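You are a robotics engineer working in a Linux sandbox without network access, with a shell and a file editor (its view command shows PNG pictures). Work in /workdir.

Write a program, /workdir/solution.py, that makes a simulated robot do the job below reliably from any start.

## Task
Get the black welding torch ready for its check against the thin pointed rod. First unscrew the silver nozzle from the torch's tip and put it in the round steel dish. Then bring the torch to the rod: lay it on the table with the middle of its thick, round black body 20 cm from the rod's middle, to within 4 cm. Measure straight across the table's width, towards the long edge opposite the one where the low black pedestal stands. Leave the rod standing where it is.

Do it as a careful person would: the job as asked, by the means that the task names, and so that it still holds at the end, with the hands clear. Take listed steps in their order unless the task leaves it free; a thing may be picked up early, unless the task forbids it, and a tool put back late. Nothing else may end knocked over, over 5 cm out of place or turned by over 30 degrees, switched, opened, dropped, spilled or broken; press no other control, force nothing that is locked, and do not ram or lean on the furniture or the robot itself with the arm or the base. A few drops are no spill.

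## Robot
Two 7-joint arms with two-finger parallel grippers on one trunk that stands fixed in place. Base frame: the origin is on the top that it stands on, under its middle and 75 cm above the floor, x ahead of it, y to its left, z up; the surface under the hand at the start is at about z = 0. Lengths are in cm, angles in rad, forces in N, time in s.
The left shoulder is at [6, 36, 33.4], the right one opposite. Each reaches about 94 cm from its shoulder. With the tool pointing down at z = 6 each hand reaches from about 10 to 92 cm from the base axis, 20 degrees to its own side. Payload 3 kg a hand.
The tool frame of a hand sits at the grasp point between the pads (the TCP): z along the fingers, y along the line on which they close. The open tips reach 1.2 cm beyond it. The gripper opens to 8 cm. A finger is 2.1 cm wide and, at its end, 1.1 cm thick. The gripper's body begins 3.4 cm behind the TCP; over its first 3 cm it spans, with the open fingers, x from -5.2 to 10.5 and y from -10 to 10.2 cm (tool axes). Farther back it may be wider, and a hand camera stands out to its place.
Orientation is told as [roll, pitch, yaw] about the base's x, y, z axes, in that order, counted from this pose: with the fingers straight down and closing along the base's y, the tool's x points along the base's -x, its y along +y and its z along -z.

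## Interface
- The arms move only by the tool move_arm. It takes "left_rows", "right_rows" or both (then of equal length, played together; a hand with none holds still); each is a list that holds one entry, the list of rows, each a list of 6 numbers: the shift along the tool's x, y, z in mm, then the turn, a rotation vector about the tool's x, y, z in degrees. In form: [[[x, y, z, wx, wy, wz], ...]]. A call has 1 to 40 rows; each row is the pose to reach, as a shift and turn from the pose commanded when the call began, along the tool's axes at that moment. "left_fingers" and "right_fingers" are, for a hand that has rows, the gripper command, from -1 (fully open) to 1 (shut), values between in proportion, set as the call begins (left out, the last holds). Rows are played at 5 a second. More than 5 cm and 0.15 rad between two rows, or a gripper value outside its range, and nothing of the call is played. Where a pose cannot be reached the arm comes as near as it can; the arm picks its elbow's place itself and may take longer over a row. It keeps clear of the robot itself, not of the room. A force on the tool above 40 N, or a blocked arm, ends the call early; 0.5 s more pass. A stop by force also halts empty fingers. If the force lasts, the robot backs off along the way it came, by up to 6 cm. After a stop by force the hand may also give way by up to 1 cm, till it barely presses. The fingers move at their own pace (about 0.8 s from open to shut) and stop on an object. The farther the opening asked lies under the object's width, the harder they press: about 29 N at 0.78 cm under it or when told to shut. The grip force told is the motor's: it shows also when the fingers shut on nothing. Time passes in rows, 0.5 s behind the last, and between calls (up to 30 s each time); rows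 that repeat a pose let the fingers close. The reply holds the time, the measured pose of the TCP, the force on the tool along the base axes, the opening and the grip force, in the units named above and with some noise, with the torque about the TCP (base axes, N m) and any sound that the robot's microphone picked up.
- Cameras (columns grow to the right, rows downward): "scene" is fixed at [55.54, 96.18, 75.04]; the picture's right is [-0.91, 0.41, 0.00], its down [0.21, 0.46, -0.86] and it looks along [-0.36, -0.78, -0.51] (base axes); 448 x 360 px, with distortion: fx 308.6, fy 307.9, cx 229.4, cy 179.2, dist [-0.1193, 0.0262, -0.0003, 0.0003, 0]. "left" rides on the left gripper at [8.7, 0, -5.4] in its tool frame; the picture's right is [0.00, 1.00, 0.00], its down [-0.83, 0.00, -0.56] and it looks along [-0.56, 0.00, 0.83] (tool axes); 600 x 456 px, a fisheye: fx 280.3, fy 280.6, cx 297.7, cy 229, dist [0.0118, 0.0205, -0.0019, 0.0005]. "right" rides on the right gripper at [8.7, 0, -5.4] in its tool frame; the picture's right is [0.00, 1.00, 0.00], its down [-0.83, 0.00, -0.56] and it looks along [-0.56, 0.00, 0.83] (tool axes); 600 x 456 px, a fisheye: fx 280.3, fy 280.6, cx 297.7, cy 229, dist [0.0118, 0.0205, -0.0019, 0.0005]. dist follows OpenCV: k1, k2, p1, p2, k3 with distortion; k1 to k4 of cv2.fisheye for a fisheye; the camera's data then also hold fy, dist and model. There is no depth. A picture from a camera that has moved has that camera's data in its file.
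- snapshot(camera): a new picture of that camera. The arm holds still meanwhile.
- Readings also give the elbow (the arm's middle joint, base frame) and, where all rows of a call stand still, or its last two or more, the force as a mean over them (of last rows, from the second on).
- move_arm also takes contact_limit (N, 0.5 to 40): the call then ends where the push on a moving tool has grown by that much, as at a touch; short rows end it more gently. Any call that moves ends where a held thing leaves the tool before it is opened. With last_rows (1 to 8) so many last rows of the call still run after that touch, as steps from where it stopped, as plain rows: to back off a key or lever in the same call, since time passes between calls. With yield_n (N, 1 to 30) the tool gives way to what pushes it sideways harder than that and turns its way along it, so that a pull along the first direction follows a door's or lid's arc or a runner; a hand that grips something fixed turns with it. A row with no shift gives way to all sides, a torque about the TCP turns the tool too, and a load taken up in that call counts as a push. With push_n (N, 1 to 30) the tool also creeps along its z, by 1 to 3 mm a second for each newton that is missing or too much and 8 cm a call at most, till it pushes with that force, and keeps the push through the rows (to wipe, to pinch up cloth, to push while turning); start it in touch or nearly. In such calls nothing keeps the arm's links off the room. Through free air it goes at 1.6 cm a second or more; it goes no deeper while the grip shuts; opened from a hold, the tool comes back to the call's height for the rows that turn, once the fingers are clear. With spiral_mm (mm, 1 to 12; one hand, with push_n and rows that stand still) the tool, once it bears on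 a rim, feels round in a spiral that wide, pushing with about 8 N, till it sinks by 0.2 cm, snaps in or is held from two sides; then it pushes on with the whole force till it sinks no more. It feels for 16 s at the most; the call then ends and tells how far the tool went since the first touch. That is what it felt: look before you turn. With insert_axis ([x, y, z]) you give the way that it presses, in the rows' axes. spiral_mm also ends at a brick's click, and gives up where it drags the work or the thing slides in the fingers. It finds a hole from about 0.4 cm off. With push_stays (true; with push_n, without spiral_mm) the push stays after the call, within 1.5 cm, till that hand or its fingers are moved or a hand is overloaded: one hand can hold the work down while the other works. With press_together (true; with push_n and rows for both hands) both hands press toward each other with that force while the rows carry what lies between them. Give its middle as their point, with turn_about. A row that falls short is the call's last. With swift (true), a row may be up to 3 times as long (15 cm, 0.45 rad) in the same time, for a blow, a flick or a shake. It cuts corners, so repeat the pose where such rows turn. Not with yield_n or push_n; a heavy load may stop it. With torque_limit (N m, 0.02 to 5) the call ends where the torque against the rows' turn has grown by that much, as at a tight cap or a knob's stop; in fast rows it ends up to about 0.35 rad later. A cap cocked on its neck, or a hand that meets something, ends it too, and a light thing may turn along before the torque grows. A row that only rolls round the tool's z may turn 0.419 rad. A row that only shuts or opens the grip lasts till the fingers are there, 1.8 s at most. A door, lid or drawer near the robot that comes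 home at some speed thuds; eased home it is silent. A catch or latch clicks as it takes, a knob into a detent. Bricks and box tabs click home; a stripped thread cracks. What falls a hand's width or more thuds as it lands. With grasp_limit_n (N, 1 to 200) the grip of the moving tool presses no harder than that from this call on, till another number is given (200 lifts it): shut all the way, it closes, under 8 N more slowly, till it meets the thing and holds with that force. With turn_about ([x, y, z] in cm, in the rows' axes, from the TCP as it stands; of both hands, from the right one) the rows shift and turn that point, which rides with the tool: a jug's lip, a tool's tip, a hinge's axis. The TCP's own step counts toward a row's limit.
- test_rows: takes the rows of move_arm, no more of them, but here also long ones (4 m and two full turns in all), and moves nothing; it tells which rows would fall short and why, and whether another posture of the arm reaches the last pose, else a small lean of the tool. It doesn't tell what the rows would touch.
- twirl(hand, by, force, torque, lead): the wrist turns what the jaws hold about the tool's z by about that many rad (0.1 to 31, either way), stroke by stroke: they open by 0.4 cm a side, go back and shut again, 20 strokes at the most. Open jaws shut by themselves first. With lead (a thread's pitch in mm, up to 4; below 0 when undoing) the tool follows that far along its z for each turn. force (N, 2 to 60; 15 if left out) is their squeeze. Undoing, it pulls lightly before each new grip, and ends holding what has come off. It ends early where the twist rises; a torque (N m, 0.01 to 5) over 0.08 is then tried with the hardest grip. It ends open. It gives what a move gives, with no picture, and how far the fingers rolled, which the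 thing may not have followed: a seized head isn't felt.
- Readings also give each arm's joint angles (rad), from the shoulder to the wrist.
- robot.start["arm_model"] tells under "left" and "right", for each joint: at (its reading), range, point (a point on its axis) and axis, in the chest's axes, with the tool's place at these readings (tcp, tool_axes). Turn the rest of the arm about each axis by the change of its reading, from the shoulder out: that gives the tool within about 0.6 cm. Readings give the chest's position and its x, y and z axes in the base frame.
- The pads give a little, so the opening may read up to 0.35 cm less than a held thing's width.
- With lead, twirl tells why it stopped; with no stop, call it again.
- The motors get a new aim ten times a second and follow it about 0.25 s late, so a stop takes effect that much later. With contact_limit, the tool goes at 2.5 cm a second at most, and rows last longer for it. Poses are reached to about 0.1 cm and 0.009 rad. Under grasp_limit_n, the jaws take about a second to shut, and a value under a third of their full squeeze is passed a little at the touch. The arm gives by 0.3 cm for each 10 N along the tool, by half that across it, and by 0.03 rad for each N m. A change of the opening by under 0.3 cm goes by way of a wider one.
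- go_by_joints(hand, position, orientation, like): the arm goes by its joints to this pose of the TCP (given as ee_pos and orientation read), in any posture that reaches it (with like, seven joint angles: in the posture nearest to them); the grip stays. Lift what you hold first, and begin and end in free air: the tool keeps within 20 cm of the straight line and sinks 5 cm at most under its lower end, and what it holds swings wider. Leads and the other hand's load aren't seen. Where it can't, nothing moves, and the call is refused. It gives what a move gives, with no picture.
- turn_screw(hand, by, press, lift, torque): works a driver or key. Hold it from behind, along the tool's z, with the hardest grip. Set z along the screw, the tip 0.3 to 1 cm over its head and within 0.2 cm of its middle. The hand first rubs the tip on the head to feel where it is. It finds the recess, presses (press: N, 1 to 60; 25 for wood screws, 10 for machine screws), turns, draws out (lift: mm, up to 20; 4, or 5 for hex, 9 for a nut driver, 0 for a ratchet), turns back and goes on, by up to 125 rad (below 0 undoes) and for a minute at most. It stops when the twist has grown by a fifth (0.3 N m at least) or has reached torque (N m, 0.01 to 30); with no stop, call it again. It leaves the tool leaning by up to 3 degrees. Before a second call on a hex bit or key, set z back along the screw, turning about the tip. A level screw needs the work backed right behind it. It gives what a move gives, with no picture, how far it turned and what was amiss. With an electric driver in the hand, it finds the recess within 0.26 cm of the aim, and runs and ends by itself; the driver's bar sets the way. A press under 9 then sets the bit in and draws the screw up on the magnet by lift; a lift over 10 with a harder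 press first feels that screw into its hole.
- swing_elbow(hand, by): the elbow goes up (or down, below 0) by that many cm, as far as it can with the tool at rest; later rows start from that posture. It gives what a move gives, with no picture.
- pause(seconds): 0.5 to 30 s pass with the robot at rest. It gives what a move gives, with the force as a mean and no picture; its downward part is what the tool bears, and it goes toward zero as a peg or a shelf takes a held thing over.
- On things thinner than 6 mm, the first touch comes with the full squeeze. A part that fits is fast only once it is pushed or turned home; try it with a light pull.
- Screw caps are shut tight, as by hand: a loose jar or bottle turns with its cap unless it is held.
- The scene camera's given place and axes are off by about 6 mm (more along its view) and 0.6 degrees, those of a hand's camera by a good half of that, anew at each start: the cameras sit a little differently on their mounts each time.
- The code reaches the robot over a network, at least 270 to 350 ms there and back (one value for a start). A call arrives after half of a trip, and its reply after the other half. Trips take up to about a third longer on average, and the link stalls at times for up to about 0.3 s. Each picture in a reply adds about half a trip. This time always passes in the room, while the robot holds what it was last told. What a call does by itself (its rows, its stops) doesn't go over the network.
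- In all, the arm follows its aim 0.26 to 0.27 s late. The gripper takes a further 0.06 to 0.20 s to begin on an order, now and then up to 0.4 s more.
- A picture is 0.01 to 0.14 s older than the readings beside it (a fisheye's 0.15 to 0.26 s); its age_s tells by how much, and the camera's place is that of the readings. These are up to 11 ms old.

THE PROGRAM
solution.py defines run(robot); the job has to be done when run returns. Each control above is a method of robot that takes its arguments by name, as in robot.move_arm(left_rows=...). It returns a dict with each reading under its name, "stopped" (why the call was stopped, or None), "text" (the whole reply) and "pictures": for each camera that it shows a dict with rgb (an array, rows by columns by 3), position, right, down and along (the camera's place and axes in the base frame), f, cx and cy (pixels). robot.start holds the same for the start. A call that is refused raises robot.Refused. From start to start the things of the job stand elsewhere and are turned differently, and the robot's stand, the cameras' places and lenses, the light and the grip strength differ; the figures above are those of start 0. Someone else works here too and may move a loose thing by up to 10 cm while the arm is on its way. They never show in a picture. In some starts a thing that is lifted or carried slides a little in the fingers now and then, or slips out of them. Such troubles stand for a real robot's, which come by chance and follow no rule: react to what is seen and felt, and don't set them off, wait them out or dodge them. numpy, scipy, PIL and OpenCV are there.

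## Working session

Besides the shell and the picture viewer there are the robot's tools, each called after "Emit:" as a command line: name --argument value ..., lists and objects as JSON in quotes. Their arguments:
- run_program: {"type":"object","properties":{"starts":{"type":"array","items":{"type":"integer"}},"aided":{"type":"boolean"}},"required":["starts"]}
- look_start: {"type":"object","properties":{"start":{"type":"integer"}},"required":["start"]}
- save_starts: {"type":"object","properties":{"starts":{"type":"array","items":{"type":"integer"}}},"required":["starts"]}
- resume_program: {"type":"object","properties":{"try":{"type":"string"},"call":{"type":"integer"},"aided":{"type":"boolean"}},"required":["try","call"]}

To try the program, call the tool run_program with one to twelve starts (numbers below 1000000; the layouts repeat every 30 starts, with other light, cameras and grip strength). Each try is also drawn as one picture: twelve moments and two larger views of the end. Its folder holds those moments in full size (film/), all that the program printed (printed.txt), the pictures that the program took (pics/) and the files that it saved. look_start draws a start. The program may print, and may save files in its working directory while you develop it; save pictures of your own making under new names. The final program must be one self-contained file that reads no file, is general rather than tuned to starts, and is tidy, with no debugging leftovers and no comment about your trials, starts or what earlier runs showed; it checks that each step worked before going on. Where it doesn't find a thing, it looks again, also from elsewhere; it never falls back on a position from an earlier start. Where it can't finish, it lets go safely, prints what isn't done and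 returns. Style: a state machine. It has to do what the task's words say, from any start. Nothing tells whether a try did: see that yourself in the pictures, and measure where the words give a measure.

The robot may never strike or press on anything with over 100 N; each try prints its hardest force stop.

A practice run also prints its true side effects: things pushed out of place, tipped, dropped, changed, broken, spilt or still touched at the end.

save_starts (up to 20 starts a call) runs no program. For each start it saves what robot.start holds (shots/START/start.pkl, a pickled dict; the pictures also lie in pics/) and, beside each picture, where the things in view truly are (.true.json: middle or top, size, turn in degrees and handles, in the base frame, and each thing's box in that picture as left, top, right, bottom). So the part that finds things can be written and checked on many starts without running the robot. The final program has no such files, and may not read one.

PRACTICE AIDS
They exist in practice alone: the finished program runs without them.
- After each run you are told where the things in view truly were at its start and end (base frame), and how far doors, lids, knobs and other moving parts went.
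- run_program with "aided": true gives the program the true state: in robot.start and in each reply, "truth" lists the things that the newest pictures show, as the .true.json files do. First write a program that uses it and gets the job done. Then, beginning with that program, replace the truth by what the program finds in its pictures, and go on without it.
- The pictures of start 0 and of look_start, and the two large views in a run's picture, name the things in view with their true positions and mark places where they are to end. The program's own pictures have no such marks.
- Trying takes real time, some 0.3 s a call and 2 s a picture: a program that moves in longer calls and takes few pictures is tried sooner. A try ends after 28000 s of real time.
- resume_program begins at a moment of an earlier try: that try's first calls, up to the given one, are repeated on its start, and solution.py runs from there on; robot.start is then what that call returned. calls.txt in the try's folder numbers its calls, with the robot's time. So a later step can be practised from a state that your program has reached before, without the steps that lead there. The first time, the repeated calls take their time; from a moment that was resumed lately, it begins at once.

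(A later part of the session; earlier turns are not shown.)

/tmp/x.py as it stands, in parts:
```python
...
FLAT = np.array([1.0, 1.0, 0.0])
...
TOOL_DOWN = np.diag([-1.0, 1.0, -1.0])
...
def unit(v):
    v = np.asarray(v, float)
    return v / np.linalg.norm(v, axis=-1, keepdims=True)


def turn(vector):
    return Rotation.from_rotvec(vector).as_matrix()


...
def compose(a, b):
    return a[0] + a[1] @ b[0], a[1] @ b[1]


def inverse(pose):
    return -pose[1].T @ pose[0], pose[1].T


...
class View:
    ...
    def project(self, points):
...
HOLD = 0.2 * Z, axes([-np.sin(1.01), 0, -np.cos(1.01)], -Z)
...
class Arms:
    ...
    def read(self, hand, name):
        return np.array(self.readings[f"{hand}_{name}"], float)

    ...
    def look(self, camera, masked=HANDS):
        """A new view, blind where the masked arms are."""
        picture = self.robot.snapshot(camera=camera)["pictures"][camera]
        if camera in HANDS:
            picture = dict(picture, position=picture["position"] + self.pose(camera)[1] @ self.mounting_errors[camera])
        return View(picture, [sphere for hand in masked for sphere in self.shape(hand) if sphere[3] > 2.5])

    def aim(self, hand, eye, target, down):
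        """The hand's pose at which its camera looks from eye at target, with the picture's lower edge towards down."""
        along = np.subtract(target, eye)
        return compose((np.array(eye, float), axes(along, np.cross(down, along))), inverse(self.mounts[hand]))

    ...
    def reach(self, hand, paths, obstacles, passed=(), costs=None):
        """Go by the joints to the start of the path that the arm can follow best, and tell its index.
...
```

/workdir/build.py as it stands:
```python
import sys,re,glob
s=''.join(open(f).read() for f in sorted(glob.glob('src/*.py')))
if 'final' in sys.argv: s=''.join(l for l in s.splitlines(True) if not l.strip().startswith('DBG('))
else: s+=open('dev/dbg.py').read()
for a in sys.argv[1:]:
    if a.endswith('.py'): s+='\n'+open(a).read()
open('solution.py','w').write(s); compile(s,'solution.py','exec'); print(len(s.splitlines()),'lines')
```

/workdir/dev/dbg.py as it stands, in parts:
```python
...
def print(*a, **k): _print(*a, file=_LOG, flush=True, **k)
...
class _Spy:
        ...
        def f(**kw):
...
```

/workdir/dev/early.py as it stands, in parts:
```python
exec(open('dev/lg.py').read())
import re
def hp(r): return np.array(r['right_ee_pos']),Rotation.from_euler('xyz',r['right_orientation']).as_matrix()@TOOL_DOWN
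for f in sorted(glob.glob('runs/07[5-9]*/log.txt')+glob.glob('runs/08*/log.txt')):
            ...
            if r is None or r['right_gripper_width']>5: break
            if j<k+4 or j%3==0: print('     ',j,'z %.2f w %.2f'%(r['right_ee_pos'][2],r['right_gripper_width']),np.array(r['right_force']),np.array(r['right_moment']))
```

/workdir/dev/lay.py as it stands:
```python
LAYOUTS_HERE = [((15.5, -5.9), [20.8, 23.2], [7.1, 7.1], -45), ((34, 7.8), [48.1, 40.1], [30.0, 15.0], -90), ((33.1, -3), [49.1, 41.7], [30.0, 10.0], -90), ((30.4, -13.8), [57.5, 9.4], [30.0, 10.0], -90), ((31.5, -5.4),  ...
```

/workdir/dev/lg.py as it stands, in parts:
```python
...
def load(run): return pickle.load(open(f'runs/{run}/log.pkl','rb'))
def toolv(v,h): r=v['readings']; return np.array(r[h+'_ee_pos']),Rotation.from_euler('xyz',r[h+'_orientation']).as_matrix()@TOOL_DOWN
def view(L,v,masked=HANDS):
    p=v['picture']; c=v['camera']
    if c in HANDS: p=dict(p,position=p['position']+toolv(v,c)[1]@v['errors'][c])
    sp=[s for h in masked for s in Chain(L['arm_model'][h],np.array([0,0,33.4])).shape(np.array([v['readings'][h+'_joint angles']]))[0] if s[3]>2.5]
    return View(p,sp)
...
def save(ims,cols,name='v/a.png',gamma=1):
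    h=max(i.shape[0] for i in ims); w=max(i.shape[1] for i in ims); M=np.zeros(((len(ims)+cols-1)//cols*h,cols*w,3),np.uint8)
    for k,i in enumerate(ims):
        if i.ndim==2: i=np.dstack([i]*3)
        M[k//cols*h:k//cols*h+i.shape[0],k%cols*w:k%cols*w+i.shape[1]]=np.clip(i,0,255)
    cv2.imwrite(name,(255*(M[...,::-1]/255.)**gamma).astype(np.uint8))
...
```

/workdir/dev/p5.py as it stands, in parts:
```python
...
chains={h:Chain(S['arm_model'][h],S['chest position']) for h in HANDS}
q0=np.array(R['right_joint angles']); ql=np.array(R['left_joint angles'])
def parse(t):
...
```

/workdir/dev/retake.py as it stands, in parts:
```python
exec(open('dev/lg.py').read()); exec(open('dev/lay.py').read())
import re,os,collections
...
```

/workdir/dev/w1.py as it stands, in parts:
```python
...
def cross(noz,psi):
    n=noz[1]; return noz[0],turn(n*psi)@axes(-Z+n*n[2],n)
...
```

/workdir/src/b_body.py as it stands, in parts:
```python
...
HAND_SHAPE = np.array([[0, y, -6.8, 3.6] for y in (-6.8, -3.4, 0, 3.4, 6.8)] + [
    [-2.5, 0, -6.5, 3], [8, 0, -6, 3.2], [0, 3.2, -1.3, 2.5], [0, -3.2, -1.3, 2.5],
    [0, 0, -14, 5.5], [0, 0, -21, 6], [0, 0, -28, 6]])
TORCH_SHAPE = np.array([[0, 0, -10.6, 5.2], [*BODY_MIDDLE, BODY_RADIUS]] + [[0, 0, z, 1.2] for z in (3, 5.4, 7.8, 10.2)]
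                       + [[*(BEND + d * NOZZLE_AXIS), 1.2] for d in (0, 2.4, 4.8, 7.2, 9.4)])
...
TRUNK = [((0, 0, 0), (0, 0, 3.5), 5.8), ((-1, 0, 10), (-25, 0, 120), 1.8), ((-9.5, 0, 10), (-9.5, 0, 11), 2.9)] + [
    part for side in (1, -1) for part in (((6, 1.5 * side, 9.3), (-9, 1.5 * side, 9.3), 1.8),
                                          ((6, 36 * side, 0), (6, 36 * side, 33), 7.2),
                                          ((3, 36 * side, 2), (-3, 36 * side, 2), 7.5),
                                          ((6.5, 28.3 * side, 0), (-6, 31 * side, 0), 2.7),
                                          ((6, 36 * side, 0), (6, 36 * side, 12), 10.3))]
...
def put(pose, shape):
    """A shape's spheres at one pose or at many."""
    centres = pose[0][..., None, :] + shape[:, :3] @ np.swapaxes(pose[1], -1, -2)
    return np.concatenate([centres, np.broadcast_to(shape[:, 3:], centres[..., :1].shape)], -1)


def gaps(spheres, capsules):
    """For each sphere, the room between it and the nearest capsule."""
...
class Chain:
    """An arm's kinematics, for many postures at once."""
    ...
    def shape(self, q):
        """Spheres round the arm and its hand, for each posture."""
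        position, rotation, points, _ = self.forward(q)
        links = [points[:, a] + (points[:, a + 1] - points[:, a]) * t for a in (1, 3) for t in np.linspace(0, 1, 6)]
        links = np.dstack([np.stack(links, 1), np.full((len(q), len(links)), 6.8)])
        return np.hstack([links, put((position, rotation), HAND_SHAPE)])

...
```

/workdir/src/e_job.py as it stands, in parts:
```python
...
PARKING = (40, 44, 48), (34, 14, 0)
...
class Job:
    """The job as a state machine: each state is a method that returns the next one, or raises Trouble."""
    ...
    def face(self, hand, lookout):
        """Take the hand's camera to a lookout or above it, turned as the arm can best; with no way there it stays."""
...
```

```bash
cd /workdir && sed -n '/== check/,$p' runs/087_start562/log.txt | grep -v "fit \|bear\|rolls\|reach " | cut -c1-210 | head -30; python3 - <<'E'
exec(open('dev/lg.py').read())
L=load('087_start562'); rod=np.array([22.6,10.4,0])
for n,name,r in L['calls']:
    if 172<=n<=196 and (n<181 or n%2):
        h=np.array(r['right_ee_pos']),Rotation.from_euler('xyz',r['right_orientation']).as_matrix()@TOOL_DOWN
        g=gaps(put(h,HAND_SHAPE),[(rod,rod+13.7*Z,0)])
        print(n,r['clock'],h[0],np.array(r['right_orientation']),np.array(r['right_force']),np.array(r['right_moment']),'rodgap %.1f(%d)'%(g.min(),g.argmin()),'top in tool',((rod+13.7*Z-h[0])@h[1]).round(1),r['right_joint angles'][4:])
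E
ls runs/087_start562/film
```

```text
== check call 162 t 395.1
      TRUE welding torch [10.9  5.1  3.2] -148.0 102
    sight [ 3.67 10.33  4.9  -0.19  1.69  1.72  0.  ] 0.47 moved [ 0.08 -0.31  0.    0.08]
    check [ 3.67 10.33  4.9  -0.19  1.69  1.72  0.  ] [22.55 10.29  0.  ] 1.13
== take_torch call 165 t 395.1
    sight [ 3.63 10.66  4.9  -0.28  1.69  1.42  0.3 ] 0.64 moved [-0.05  0.33  0.   -0.09]
    sight [ 3.79 10.34  4.9  -0.26  1.69  1.42  0.3 ] 0.56 moved [ 0.16 -0.32  0.    0.02]
    at nut [0.13 0.14 0.09] [0.4 0.  0.1]
    shut [ 0.14 -0.75 -0.05] 3.6 43.3
== lay_torch call 172 t 412.6
    carry [[4.7, 9.8, 10.5, -0.2, 1.7], [5.4, 10.9, 10.5, -0.2, 1.7], [4.7, 10.2, 10.4, -0.3, 1.8]] [ 4.05 10.46  4.9  -0.39  1.76  1.42  0.01] score -7.16 111
    test every row is i h
    lifted [  0.1   1.3 -12.9] [ 0.11 -0.73 -0.2 ] 3.6
    carried [-5.5  4.5 -8.1] [ 0.28 -1.43 -0.63] 3.6
    stop 176 move_arm stopped in row 4 (right hand): the force on the tool changed by as much as was asked; the 
    touched [0.42 0.24 5.13] [ -1.9   0.  -13.3] 3.6
    back off right [1.6, 0.6, 0.3, 0.5]
    test every row is i h
== check call 196 t 471.6
      TRUE welding torch [10.7  4.8  5.5] -150.0 84
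    sight [ 3.32 10.74  4.9  -0.31  1.76  1.43  0.  ] 0.65 moved [-0.72  0.27  0.    0.08]
    check [ 3.32 10.74  4.9  -0.31  1.76  1.43  0.  ] [22.55 10.3   0.  ] 0.91
172 412.6 [10.21  8.77  4.17] [ 0.38  0.65 -0.07] [-0.3 -0.7 -0.1] [-0.02  0.01 -0.02] rodgap 3.3(9) top in tool [ -4.    7.8 -13.1] [1.897, 1.185, 0.082]
174 431.2 [10.17  8.58  9.68] [ 0.38  0.64 -0.06] [  0.1   1.3 -12.9] [-0.19 -0.74  0.  ] rodgap 4.1(4) top in tool [-7.5  6.3 -8.8] [1.754, 1.093, 0.162]
175 433.1 [10.59  8.27  9.39] [ 0.01  0.73 -0.31] [-5.5  4.5 -8.1] [-0.25 -1.43  0.64] rodgap 2.7(4) top in tool [ -5.1   5.8 -10.4] [1.518, 1.276, 0.464]
176 434.8 [10.46  8.24  8.8 ] [ 0.03  0.72 -0.31] [ -1.9   0.  -13.3] [-0.22 -0.76  0.04] rodgap 2.8(4) top in tool [ -5.    6.  -10.7] [1.543, 1.251, 0.452]
177 436.2 [10.53  8.29  8.59] [ 0.04  0.71 -0.3 ] [-2.   0.9 -8.4] [-0.16 -1.19  0.08] rodgap 2.8(4) top in tool [ -5.    6.  -10.7] [1.552, 1.241, 0.445]
178 437.6 [10.48  8.28  8.34] [ 0.04  0.71 -0.3 ] [-3.5  0.6 -9.5] [-0.18 -1.21  0.1 ] rodgap 2.8(9) top in tool [ -4.9   6.  -11. ] [1.559, 1.241, 0.442]
179 439.2 [10.51  8.3   8.09] [ 0.04  0.7  -0.29] [-3.8 -0.4 -7.8] [-0.14 -1.53  0.13] rodgap 2.7(9) top in tool [ -4.8   6.  -11.1] [1.564, 1.234, 0.435]
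180 440.7 [10.51  8.32  7.9 ] [ 0.05  0.69 -0.29] [-5.8  0.6 -6. ] [-0.07 -1.76  0.15] rodgap 2.7(9) top in tool [ -4.8   6.  -11.2] [1.571, 1.227, 0.431]
181 442.2 [10.51  8.28  7.79] [ 0.05  0.69 -0.29] [-4.4 -0.1 -5.5] [-0.11 -1.77  0.18] rodgap 2.6(9) top in tool [ -4.7   6.  -11.3] [1.573, 1.229, 0.428]
183 445.2 [10.43  8.31  7.47] [ 0.05  0.69 -0.29] [-5.2 -0.1 -5.8] [-0.09 -1.81  0.12] rodgap 2.5(9) top in tool [ -4.6   6.1 -11.6] [1.583, 1.229, 0.424]
185 448.2 [10.44  8.33  7.22] [ 0.05  0.69 -0.29] [-6.   0.2 -5.4] [-0.14 -1.89  0.17] rodgap 2.3(9) top in tool [ -4.4   6.  -11.7] [1.59, 1.227, 0.419]
187 451.1 [10.38  8.32  6.91] [ 0.05  0.69 -0.29] [-4.7  0.6 -5.5] [-0.14 -1.84  0.17] rodgap 2.2(9) top in tool [ -4.3   6.1 -12. ] [1.597, 1.23, 0.415]
189 454.0 [10.29  8.25  6.58] [ 0.04  0.69 -0.29] [-4.3  0.2 -7.7] [-0.2  -1.64  0.18] rodgap 2.0(9) top in tool [ -4.    6.1 -12.4] [1.602, 1.239, 0.41]
191 457.0 [10.33  8.31  6.23] [ 0.05  0.69 -0.29] [-5.5  0.1 -6.3] [-0.11 -1.83  0.11] rodgap 1.9(9) top in tool [ -3.9   6.1 -12.6] [1.616, 1.234, 0.405]
193 461.8 [10.39  8.24  6.06] [ 0.06  0.68 -0.27] [-0.8  0.1  0.1] [-0.02 -0.09  0.05] rodgap 1.9(9) top in tool [ -3.9   6.2 -12.6] [1.62, 1.225, 0.391]
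00_0s.png
01_26s.png
02_65s.png
03_87s.png
04_113s.png
05_145s.png
06_173s.png
07_216s.png
08_271s.png
09_332s.png
10_397s.png
11_474s.png
```

```bash
cd /workdir && python3 - <<'E'
exec(open('dev/lg.py').read()); exec(open('dev/lay.py').read())
for run,ns in (('087_start532',(152,153,154)),('081_start545',(132,133)),('074_start332',(140,141)),('082_start518',(133,)),('084_start605',(140,141)),('087_start575',None)):
    L=load(run); l=int(run.split('start')[1])%30; rod=np.array([*LAYOUTS_HERE[l][0],0.])
    for n,name,r in L['calls']:
        if (ns and n in ns) or (not ns and 'passed its limit' in (r['stopped'] or '')):
            h=np.array(r['right_ee_pos']),Rotation.from_euler('xyz',r['right_orientation']).as_matrix()@TOOL_DOWN
            T=compose(h,inverse(HOLD)); T=T[0],T[1]@turn(Z*1.42)
            S=L['arm_model']['right']; sh=Chain(S,np.array([0,0,33.4])).shape(np.array([r['right_joint angles']]))[0]
            print(run,n,h[0],np.array(r['right_force']),'top in tool',((rod+13.7*Z-h[0])@h[1]).round(1),'torch-trunk %.1f arm-trunk %.1f torch-rod %.1f'%(gaps(put(T,TORCH_SHAPE),TRUNK).min(),gaps(sh[6:],TRUNK).min(),gaps(put(T,TORCH_SHAPE),[(rod,rod+13.7*Z,0)]).min()),(r['stopped'] or '')[11:18])
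E
cat > dev/x_wrist.py <<'E'
def survey(self):
    a = self.arms
    self.face("left", PARKING)
    target = np.array([48., -8, 30])
    for k, yaw in enumerate((0, np.pi / 4, np.pi / 2, -np.pi / 4)):
        a.reach("right", [[(target, turn(Z * yaw) @ TOOL_DOWN)]], [])
        if k == 0:
            a.reach("left", [[a.aim("left", target + [0, 32, 13], target + [0, 0, 13], d)] for d in (-Z, X, -X, Z)], [])
        a.look("left")
    return None
Job.survey = survey
E
python3 build.py dev/x_wrist.py
```

```text
087_start532 152 [9.39 8.57 9.67] [ -0.2   0.5 -12.8] top in tool [-8.1  5.9 -9.6] torch-trunk 1.7 arm-trunk 0.6 torch-rod 3.3 
087_start532 153 [10.66  7.61  7.09] [  0.4   0.4 -12.8] top in tool [ -3.4   6.6 -11.8] torch-trunk 1.0 arm-trunk 1.1 torch-rod 5.3 row 8 (
087_start532 154 [9.52 8.57 9.77] [  1.3  -0.5 -11.9] top in tool [-8.   6.  -9.5] torch-trunk 1.9 arm-trunk 0.7 torch-rod 3.4 
081_start545 132 [ 48.01 -18.87  16.77] [  0.    0.3 -12.7] top in tool [-8.1 18.6 18.9] torch-trunk 29.8 arm-trunk 14.7 torch-rod 22.3 
081_start545 133 [ 37.63 -26.31   9.17] [ -0.3   0.4 -12.3] top in tool [18.6 21.4  8.7] torch-trunk 11.1 arm-trunk 15.5 torch-rod 18.3 row 35 
074_start332 140 [ 47.7  -18.74  16.68] [ -0.6   0.7 -12.5] top in tool [-5.6 15.  14.6] torch-trunk 29.6 arm-trunk 14.7 torch-rod 16.2 
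074_start332 141 [20.35  3.26 11.37] [  0.1   0.8 -12.4] top in tool [  4.3 -13.7   1. ] torch-trunk 6.9 arm-trunk 7.6 torch-rod 9.0 row 39 
082_start518 133 [18.39 -1.65  8.54] [-0.5 -0.3 -1.5] top in tool [  3.4 -16.3  -3.8] torch-trunk 3.1 arm-trunk 6.2 torch-rod 12.6 row 5 (
084_start605 140 [14.75 -2.84  3.5 ] [-2.6 -3.7 -0.8] top in tool [ 5.5 16.  -8.7] torch-trunk 0.8 arm-trunk 3.9 torch-rod 13.1 
084_start605 141 [14.82 -2.84  3.56] [ 0.9 -0.5 -0.3] top in tool [ 5.4 15.9 -8.6] torch-trunk 0.8 arm-trunk 3.9 torch-rod 13.0 row 1 (
087_start575 145 [13.82 -3.37  3.51] [ -0.3   0.4 -12.6] top in tool [ 7.9 16.8 -7.1] torch-trunk 1.0 arm-trunk 3.2 torch-rod 13.0 row 18 
1439 lines
```

Emit:
run_program --starts '[562]' --aided true

```text
start 562: the program ran to its end; ended at 8 s after 4 calls; force stops 0; side effects: none; picture: runs/088_start562/film.png
truly, at the start (base frame, cm): welding torch middle [46.9, -21.4, 3.9], turned -19.0 degrees; gas nozzle middle [42.4, -5.9, 1.1], turned -19.0 degrees; steel parts dish middle [43.8, 23.9, 2.1], turned 155.0 degrees; welding table top top [25.0, 15.0, 0.0], turned -90.0 degrees; contact tip middle [44.9, 26.2, 1.7], turned -115.0 degrees; contact tip middle [44.1, 24.6, 1.7], turned -110.0 degrees; contact tip middle [43.4, 23.1, 1.7], turned -105.0 degrees; contact tip middle [42.7, 21.5, 1.7], turned -100.0 degrees
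truly, at the end (base frame, cm): welding torch middle [46.9, -21.4, 3.9], turned -19.0 degrees; gas nozzle middle [42.4, -5.9, 1.1], turned -19.0 degrees; steel parts dish middle [43.8, 23.9, 2.1], turned 155.0 degrees; welding table top top [25.0, 15.0, 0.0], turned -90.0 degrees; contact tip middle [42.7, 21.5, 1.7], turned -100.0 degrees; thin pointed rod middle [22.6, 10.4, 6.9], turned -78.0 degrees; contact tip middle [43.4, 23.1, 1.7], turned -105.0 degrees; contact tip middle [44.1, 24.6, 1.7], turned -110.0 degrees; contact tip middle [44.9, 26.2, 1.7], turned -115.0 degrees
EXC AttributeError("'NoneType' object has no attribute 'readings'")
```

```bash
cd /workdir && sed -i 's/^    a = self.arms$/    a = _S["arms"] = self.arms/' dev/x_wrist.py && sed -i 's/(0, np.pi \/ 4, np.pi \/ 2, -np.pi \/ 4)/(0, np.pi \/ 4, np.pi \/ 2, 3 * np.pi \/ 4, -np.pi \/ 4, -np.pi \/ 2)/' dev/x_wrist.py && python3 build.py dev/x_wrist.py
```

```text
1439 lines
```

Emit:
run_program --starts '[562]' --aided true

```text
start 562: the program ran to its end; ended at 25 s after 14 calls; force stops 0; side effects: none; picture: runs/089_start562/film.png
truly, at the start (base frame, cm): welding torch middle [46.9, -21.4, 3.9], turned -19.0 degrees; gas nozzle middle [42.4, -5.9, 1.1], turned -19.0 degrees; steel parts dish middle [43.8, 23.9, 2.1], turned 155.0 degrees; welding table top top [25.0, 15.0, 0.0], turned -90.0 degrees; contact tip middle [44.9, 26.2, 1.7], turned -115.0 degrees; contact tip middle [44.1, 24.6, 1.7], turned -110.0 degrees; contact tip middle [43.4, 23.1, 1.7], turned -105.0 degrees; contact tip middle [42.7, 21.5, 1.7], turned -100.0 degrees
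truly, at the end (base frame, cm): welding torch middle [46.9, -21.4, 3.9], turned -19.0 degrees; gas nozzle middle [42.4, -5.9, 1.1], turned -19.0 degrees; steel parts dish middle [43.8, 23.9, 2.1], turned 155.0 degrees; welding table top top [25.0, 15.0, 0.0], turned -90.0 degrees; thin pointed rod middle [22.6, 10.4, 6.9], turned -78.0 degrees
Not done: the nozzle is not seen in the dish.
Not done: the torch does not lie at its place by the rod.
```

```bash
cd /workdir && cat > dev/wrist.py <<'E'
exec(open('dev/lg.py').read())
from PIL import Image
L=load('089_start562'); T=[]
for v in L['views']:
    V=view(L,v,masked=[]); P,R=toolv(v,'right'); K=12
    d=unit((P-V.eye)*FLAT); u=np.cross(d,Z)
    a,b=np.meshgrid(np.arange(-16,16,1/K),np.arange(30,-3,-1/K))
    G=P+a[...,None]*u+b[...,None]*Z
    im=cv2.remap(V.picture['rgb'],V.project(G).astype(np.float32),None,cv2.INTER_CUBIC)
    ray=unit(G-V.eye); S=put((P,R),HAND_SHAPE); off=S[:,:3]-V.eye
    g=(np.linalg.norm(np.cross(ray[...,None,:],off),axis=-1)-S[:,3]).min(-1); im[abs(g)<0.05]=(255,0,0)
    for c in ((-4.7,6,-11.3),(-3.9,6.1,-12.6),(-3.4,6.6,-11.8),(-5.1,5.8,-10.4)):
        e=np.linalg.norm(np.cross(ray,P+R@c-V.eye),axis=-1); im[e<0.2]=(0,0,255)
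    im[::5*K,::4]=(255,255,0); im[::4,K::5*K]=(255,255,0)
    cv2.putText(im,'u=%s'%(u@R).round(1)[:2],(4,16),0,.5,(0,0,255),2); T.append(im)
Image.fromarray(np.vstack([np.hstack(T[:3]),np.hstack(T[3:6])])).save('v/wrist.png')
E
python3 dev/wrist.py
```

```text
(no output)
```

View /workdir/v/wrist.png

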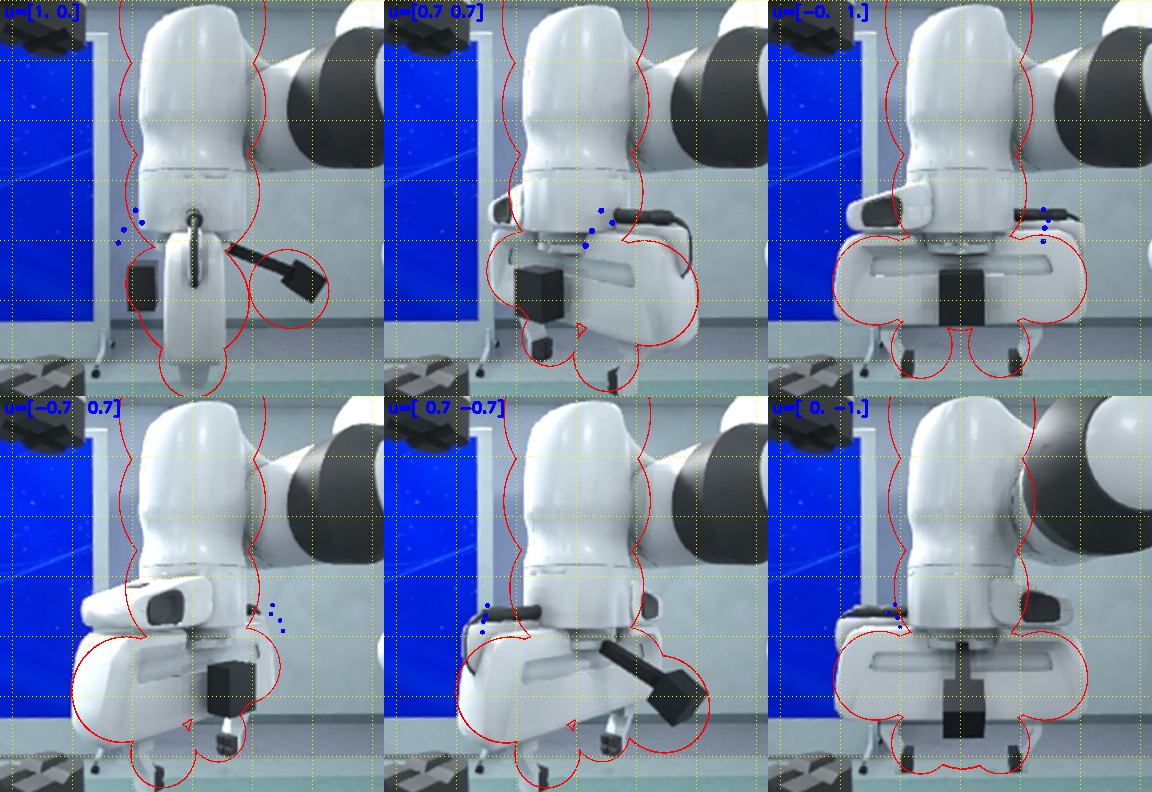

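```bash
cd /workdir && wc -l src/*.py && cat src/b_body.py
```

```text
  146 src/a_base.py
   90 src/b_body.py
  354 src/c_see.py
  322 src/d_move.py
  460 src/e_job.py
 1372 total


# ---------------------------------------------------------------- the robot's shape

# Spheres (x, y, z, radius) round the hand with its camera and wrist, in the tool frame, and round the torch.
HAND_SHAPE = np.array([[0, y, -6.8, 3.6] for y in (-6.8, -3.4, 0, 3.4, 6.8)] + [
    [-2.5, 0, -6.5, 3], [8, 0, -6, 3.2], [0, 3.2, -1.3, 2.5], [0, -3.2, -1.3, 2.5],
    [0, 0, -14, 5.5], [0, 0, -21, 6], [0, 0, -28, 6]])
TORCH_SHAPE = np.array([[0, 0, -10.6, 5.2], [*BODY_MIDDLE, BODY_RADIUS]] + [[0, 0, z, 1.2] for z in (3, 5.4, 7.8, 10.2)]
                       + [[*(BEND + d * NOZZLE_AXIS), 1.2] for d in (0, 2.4, 4.8, 7.2, 9.4)])
# Capsules (end, end, radius) round the trunk: the leaning mast with its foot and plate, and the arms' columns and feet.
# They leave a little room, so a thing touches the trunk only if it reaches this deep into them.
TOUCHING = 0.4
LEFT_FOOT = np.array([6.0, 36.0, 0.0])
TRUNK = [((0, 0, 0), (0, 0, 3.5), 5.8), ((-1, 0, 10), (-25, 0, 120), 1.8), ((-9.5, 0, 10), (-9.5, 0, 11), 2.9)] + [
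    part for side in (1, -1) for part in (((6, 1.5 * side, 9.3), (-9, 1.5 * side, 9.3), 1.8),
                                          ((6, 36 * side, 0), (6, 36 * side, 33), 7.2),
                                          ((3, 36 * side, 2), (-3, 36 * side, 2), 7.5),
                                          ((6.5, 28.3 * side, 0), (-6, 31 * side, 0), 2.7),
                                          ((6, 36 * side, 0), (6, 36 * side, 12), 10.3))]
# The robot keeps its hand and wrist about this far from the axes of the other arm.
SHY_SHAPE = np.array([[0, -6.8, -6.8, 15], [0, 6.8, -6.8, 15], [0, 0, -21, 23]])
TIGHTEST_ELBOW = 2.88


def put(pose, shape):
    """A shape's spheres at one pose or at many."""
    centres = pose[0][..., None, :] + shape[:, :3] @ np.swapaxes(pose[1], -1, -2)
    return np.concatenate([centres, np.broadcast_to(shape[:, 3:], centres[..., :1].shape)], -1)


def gaps(spheres, capsules):
    """For each sphere, the room between it and the nearest capsule."""
    room = np.full(spheres.shape[:-1], np.inf)
    for a, b, radius in capsules:
        offset, along = spheres[..., :3] - a, np.subtract(b, a)
        offset -= np.clip(offset @ along / (along @ along + 1e-9), 0, 1)[..., None] * along
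        room = np.minimum(room, np.sqrt(np.einsum("...i,...i", offset, offset)) - radius)
    return room - spheres[..., 3]


def as_capsules(spheres):
    return [(s[:3], s[:3], s[3]) for s in spheres]


class Chain:
    """An arm's kinematics, for many postures at once."""

    def __init__(self, model, chest):
        self.home, self.limits = np.array(model["at"]), np.array(model["range"])
        self.limits[3, 1] = min(self.limits[3, 1], TIGHTEST_ELBOW)
        self.points, self.hinges = np.array(model["point"]) + chest, unit(model["axis"])
        self.tool = np.array(model["tcp"]) + chest, Rotation.from_matrix(np.array(model["tool_axes"]).T).as_matrix()

    def forward(self, q):
        rotation, shift, points, hinges = np.tile(np.eye(3), (len(q), 1, 1)), np.zeros((len(q), 3)), [], []
        for j, (point, hinge) in enumerate(zip(self.points, self.hinges)):
            points.append(rotation @ point + shift)
            hinges.append(rotation @ hinge)
            joint = turn(np.outer(q[:, j] - self.home[j], hinge))
            shift = shift + np.einsum("nij,nj->ni", rotation, point - joint @ point)
            rotation = rotation @ joint
        return rotation @ self.tool[0] + shift, rotation @ self.tool[1], np.stack(points, 1), np.stack(hinges, 1)

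    def solve(self, pose, q, rounds=30):
        """Postures near q that reach the pose, and how far each is from a joint's limit (below 0: it falls short)."""
        low, high = self.limits.T
        for k in range(rounds):
            position, rotation, points, hinges = self.forward(q)
            error = np.hstack([(pose[0] - position) / 30,
                               Rotation.from_matrix(pose[1] @ rotation.transpose(0, 2, 1)).as_rotvec()])
            jacobian_t = np.concatenate([np.cross(hinges, (position[:, None] - points) / 30), hinges], 2)
            jacobian = jacobian_t.transpose(0, 2, 1)
            relief = -0.3 * ((2 * q - low - high) / (high - low)) ** 5 * (k < rounds - 2)
            wanted = error[..., None] - jacobian @ relief[..., None]
            move = (jacobian_t @ np.linalg.solve(jacobian @ jacobian_t + 0.002 * np.eye(6), wanted))[..., 0] + relief
            q = np.clip(q + move * np.minimum(1, 0.4 / (abs(move).max(1, keepdims=True) + 1e-9)), low, high)
        miss = np.linalg.norm(error, axis=1)
        return q, np.where(miss < 0.01, np.minimum(q - low, high - q).min(1), -miss)

    def shape(self, q):
        """Spheres round the arm and its hand, for each posture."""
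        position, rotation, points, _ = self.forward(q)
        links = [points[:, a] + (points[:, a + 1] - points[:, a]) * t for a in (1, 3) for t in np.linspace(0, 1, 6)]
        links = np.dstack([np.stack(links, 1), np.full((len(q), len(links)), 6.8)])
        return np.hstack([links, put((position, rotation), HAND_SHAPE)])

    def room(self, q, capsules):
        """The room between the capsules and the forearm with its hand, for each posture."""
        return gaps(self.shape(q)[:, 6:], capsules).min(1)
```

```bash
cd /workdir && cat dev/ends.py && cat dev/p11.py && cat dev/lay.py && cat /tmp/ed.py
```

```text
exec(open('dev/retake.py').read().split("def drops")[0])
def table(l,N=150000):
    J=newjob(l); g=J.goal(); rng=np.random.default_rng(0)
    r=3.2*np.sqrt(rng.random(N)); a=rng.uniform(0,6.283,N); lean=rng.choice([-.3,0,.3],N)
    st=stance_of(g[0]+r*np.cos(a),g[1]+r*np.sin(a),4.9,rng.uniform(-np.pi,np.pi,N),resting_tilt(1.42+lean),1.42,lean)
    torch=put(torch_at(st),TORCH_SHAPE); h=holding(st); hand=put(h,HAND_SHAPE)
    F=dict(tt=gaps(torch,TRUNK).min(-1),ht=gaps(hand,TRUNK).min(-1),trod=gaps(torch,J.things()).min(-1)-1,hrod=gaps(hand,J.things()).min(-1)-1,
      shy=gaps(put(h,SHY_SHAPE[:2]),[(LEFT_FOOT,LEFT_FOOT+12*Z,.6)]).min(-1),tab=np.minimum(J.table.inside(torch[...,:3]).min(-1)-1,J.table.inside(st[:,:3])-6))
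    return J,st,r,F
if __name__=='__main__':
  for l in map(int,sys.argv[1:]):
    J,st,r,F=table(l); print('layout',l,J.goal()[:2])
    for m in (0,):
        room=np.min([F['tt']-m]+[v for k,v in F.items() if k!='tt'],0)
        ok=np.where(room>-0.5)[0]
        ch=J.arms.chains['right']; q,mar=ch.solve(holding(st[ok]),np.tile(ch.home,(len(ok),1)),40) if len(ok) else (0,np.array([]))
        ok=ok[mar>0.05]; kinds=np.round(st[ok,3]/0.8); out=[]
        for k in np.unique(kinds):
            i=ok[kinds==k]; c=3*np.exp(-room[i].clip(0))+6*np.maximum(.2-room[i],0)+0.03*r[i]**4+.3*r[i]**2+4*abs(st[i,6]); j=i[c.argmin()]; out.append((c.min(),j))
        for c,j in sorted(out)[:3]:
            print('  m',m,'cost %.1f'%c,(st[j,:2]-J.goal()[:2]).round(1),'h %.2f lean %.1f'%(st[j,3],st[j,6]),' '.join('%s %.1f'%(k,v[j]) for k,v in F.items()))
exec(open('dev/retake.py').read().split("def drops")[0])
def one(l,seed):
    J=newjob(l); rng=np.random.default_rng(seed); J.arms.rng=rng; J.rod=J.rod+np.r_[rng.normal(size=2)*0.2,0]
    J.torch=standing(48,-19,1.5,1.42); J.face('left',PARKING)
    J.arms.reach('right',[[holding(J.torch)]],[])
    goal=lying(*J.goal()[:2],0,1.42); t=time.time()
    P=CarryPlanner(J.arms,J.table,J.things(),J.torch,lambda e: np.polyval([0.03,0.3,0],((e-goal)[:,:2]**2).sum(1)),[])
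    try: w=P.plan(goal)
    except NoWay: print(l,seed,'NONE'); return
    T=put(torch_at(w[-1]),TORCH_SHAPE)
    print(l,seed,'refused',len(P.refused),(w[-1]-goal)[:2].round(1),'h %.2f lean %.2f'%(w[-1,3],w[-1,6]),'tt %.1f room %.1f'%(gaps(T,TRUNK).min(),P.room(sample(w[1:],100)).min()),'zmax %d'%w[:,2].max(),'%ds'%(time.time()-t),flush=True)
for l in map(int,sys.argv[2:]):
    for seed in range(int(sys.argv[1])): one(l,seed)
LAYOUTS_HERE = [((15.5, -5.9), [20.8, 23.2], [7.1, 7.1], -45), ((34, 7.8), [48.1, 40.1], [30.0, 15.0], -90), ((33.1, -3), [49.1, 41.7], [30.0, 10.0], -90), ((30.4, -13.8), [57.5, 9.4], [30.0, 10.0], -90), ((31.5, -5.4), [28.6, 25.9], [30.0, 10.0], -90), ((30, 2), [57.5, 8.6], [30.0, 15.0], -90), ((31, 4), [43.0, 18.5], [30.0, 10.0], -90), ((38, 3), [55.3, 32.3], [30.0, 10.0], -90), ((31, -12), [42.9, 43.0], [30.0, 15.0], -90), ((28.8, 14.4), [60.2, 2.4], [30.0, 10.0], -90), ((40, -2), [40.3, 37.4], [30.0, 5.0], -90), ((38, -1), [50.8, 13.8], [30.0, 5.0], -90), ((25.8, -13.5), [56.0, 31.8], [25.0, 10.0], -90), ((32.4, 22), [54.0, 33.3], [30.0, 15.0], -90), ((34, -2), [52.1, 45.6], [30.0, 10.0], -90), ((47, 12), [55.4, 22.9], [30.0, 15.0], -90), ((40.2, -8.2), [28.5, 28.7], [30.0, 5.0], -90), ((32, -5), [45.4, 12.5], [30.0, 10.0], -90), ((30, -3), [38.3, 34.1], [30.0, 10.0], -90), ((41.8, 6), [56.7, 11.9], [30.0, 10.0], -90), ((39, 3), [44.3, 37.2], [30.0, 10.0], -90), ((39, 4), [59.5, 38.5], [30.0, 10.0], -90), ((22.6, 10.4), [43.8, 23.9], [25.0, 15.0], -90), ((42, 9), [52.6, 44.2], [30.0, 15.0], -90), ((44, 11), [41.7, 41.3], [30.0, 15.0], -90), ((47.7, 5), [56.0, 44.9], [30.0, 10.0], -90), ((29, 6), [49.2, 33.1], [30.0, 10.0], -90), ((35.4, -7.8), [42.5, 14.2], [30.0, 5.0], -90), ((29.8, 11.4), [59.0, 38.2], [30.0, 15.0], -90), ((24.9, 12.1), [40.5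, 42.1], [25.0, 15.0], -90)]
def sub(f,a,b,n=1):
    f='/workdir/'+f; s=open(f).read(); assert s.count(a)>=1,(f,a); open(f,'w').write(s.replace(a,b,n))
def cut(f,a,b,new):
    f='/workdir/'+f; s=open(f).read(); i=s.index(a); j=s.index(b,i+1); open(f,'w').write(s[:i]+new+s[j:])
A,B,C,D,E,G='src/a_base.py','src/b_body.py','src/c_see.py','src/d_move.py','src/e_job.py','dev/dbg.py'
```

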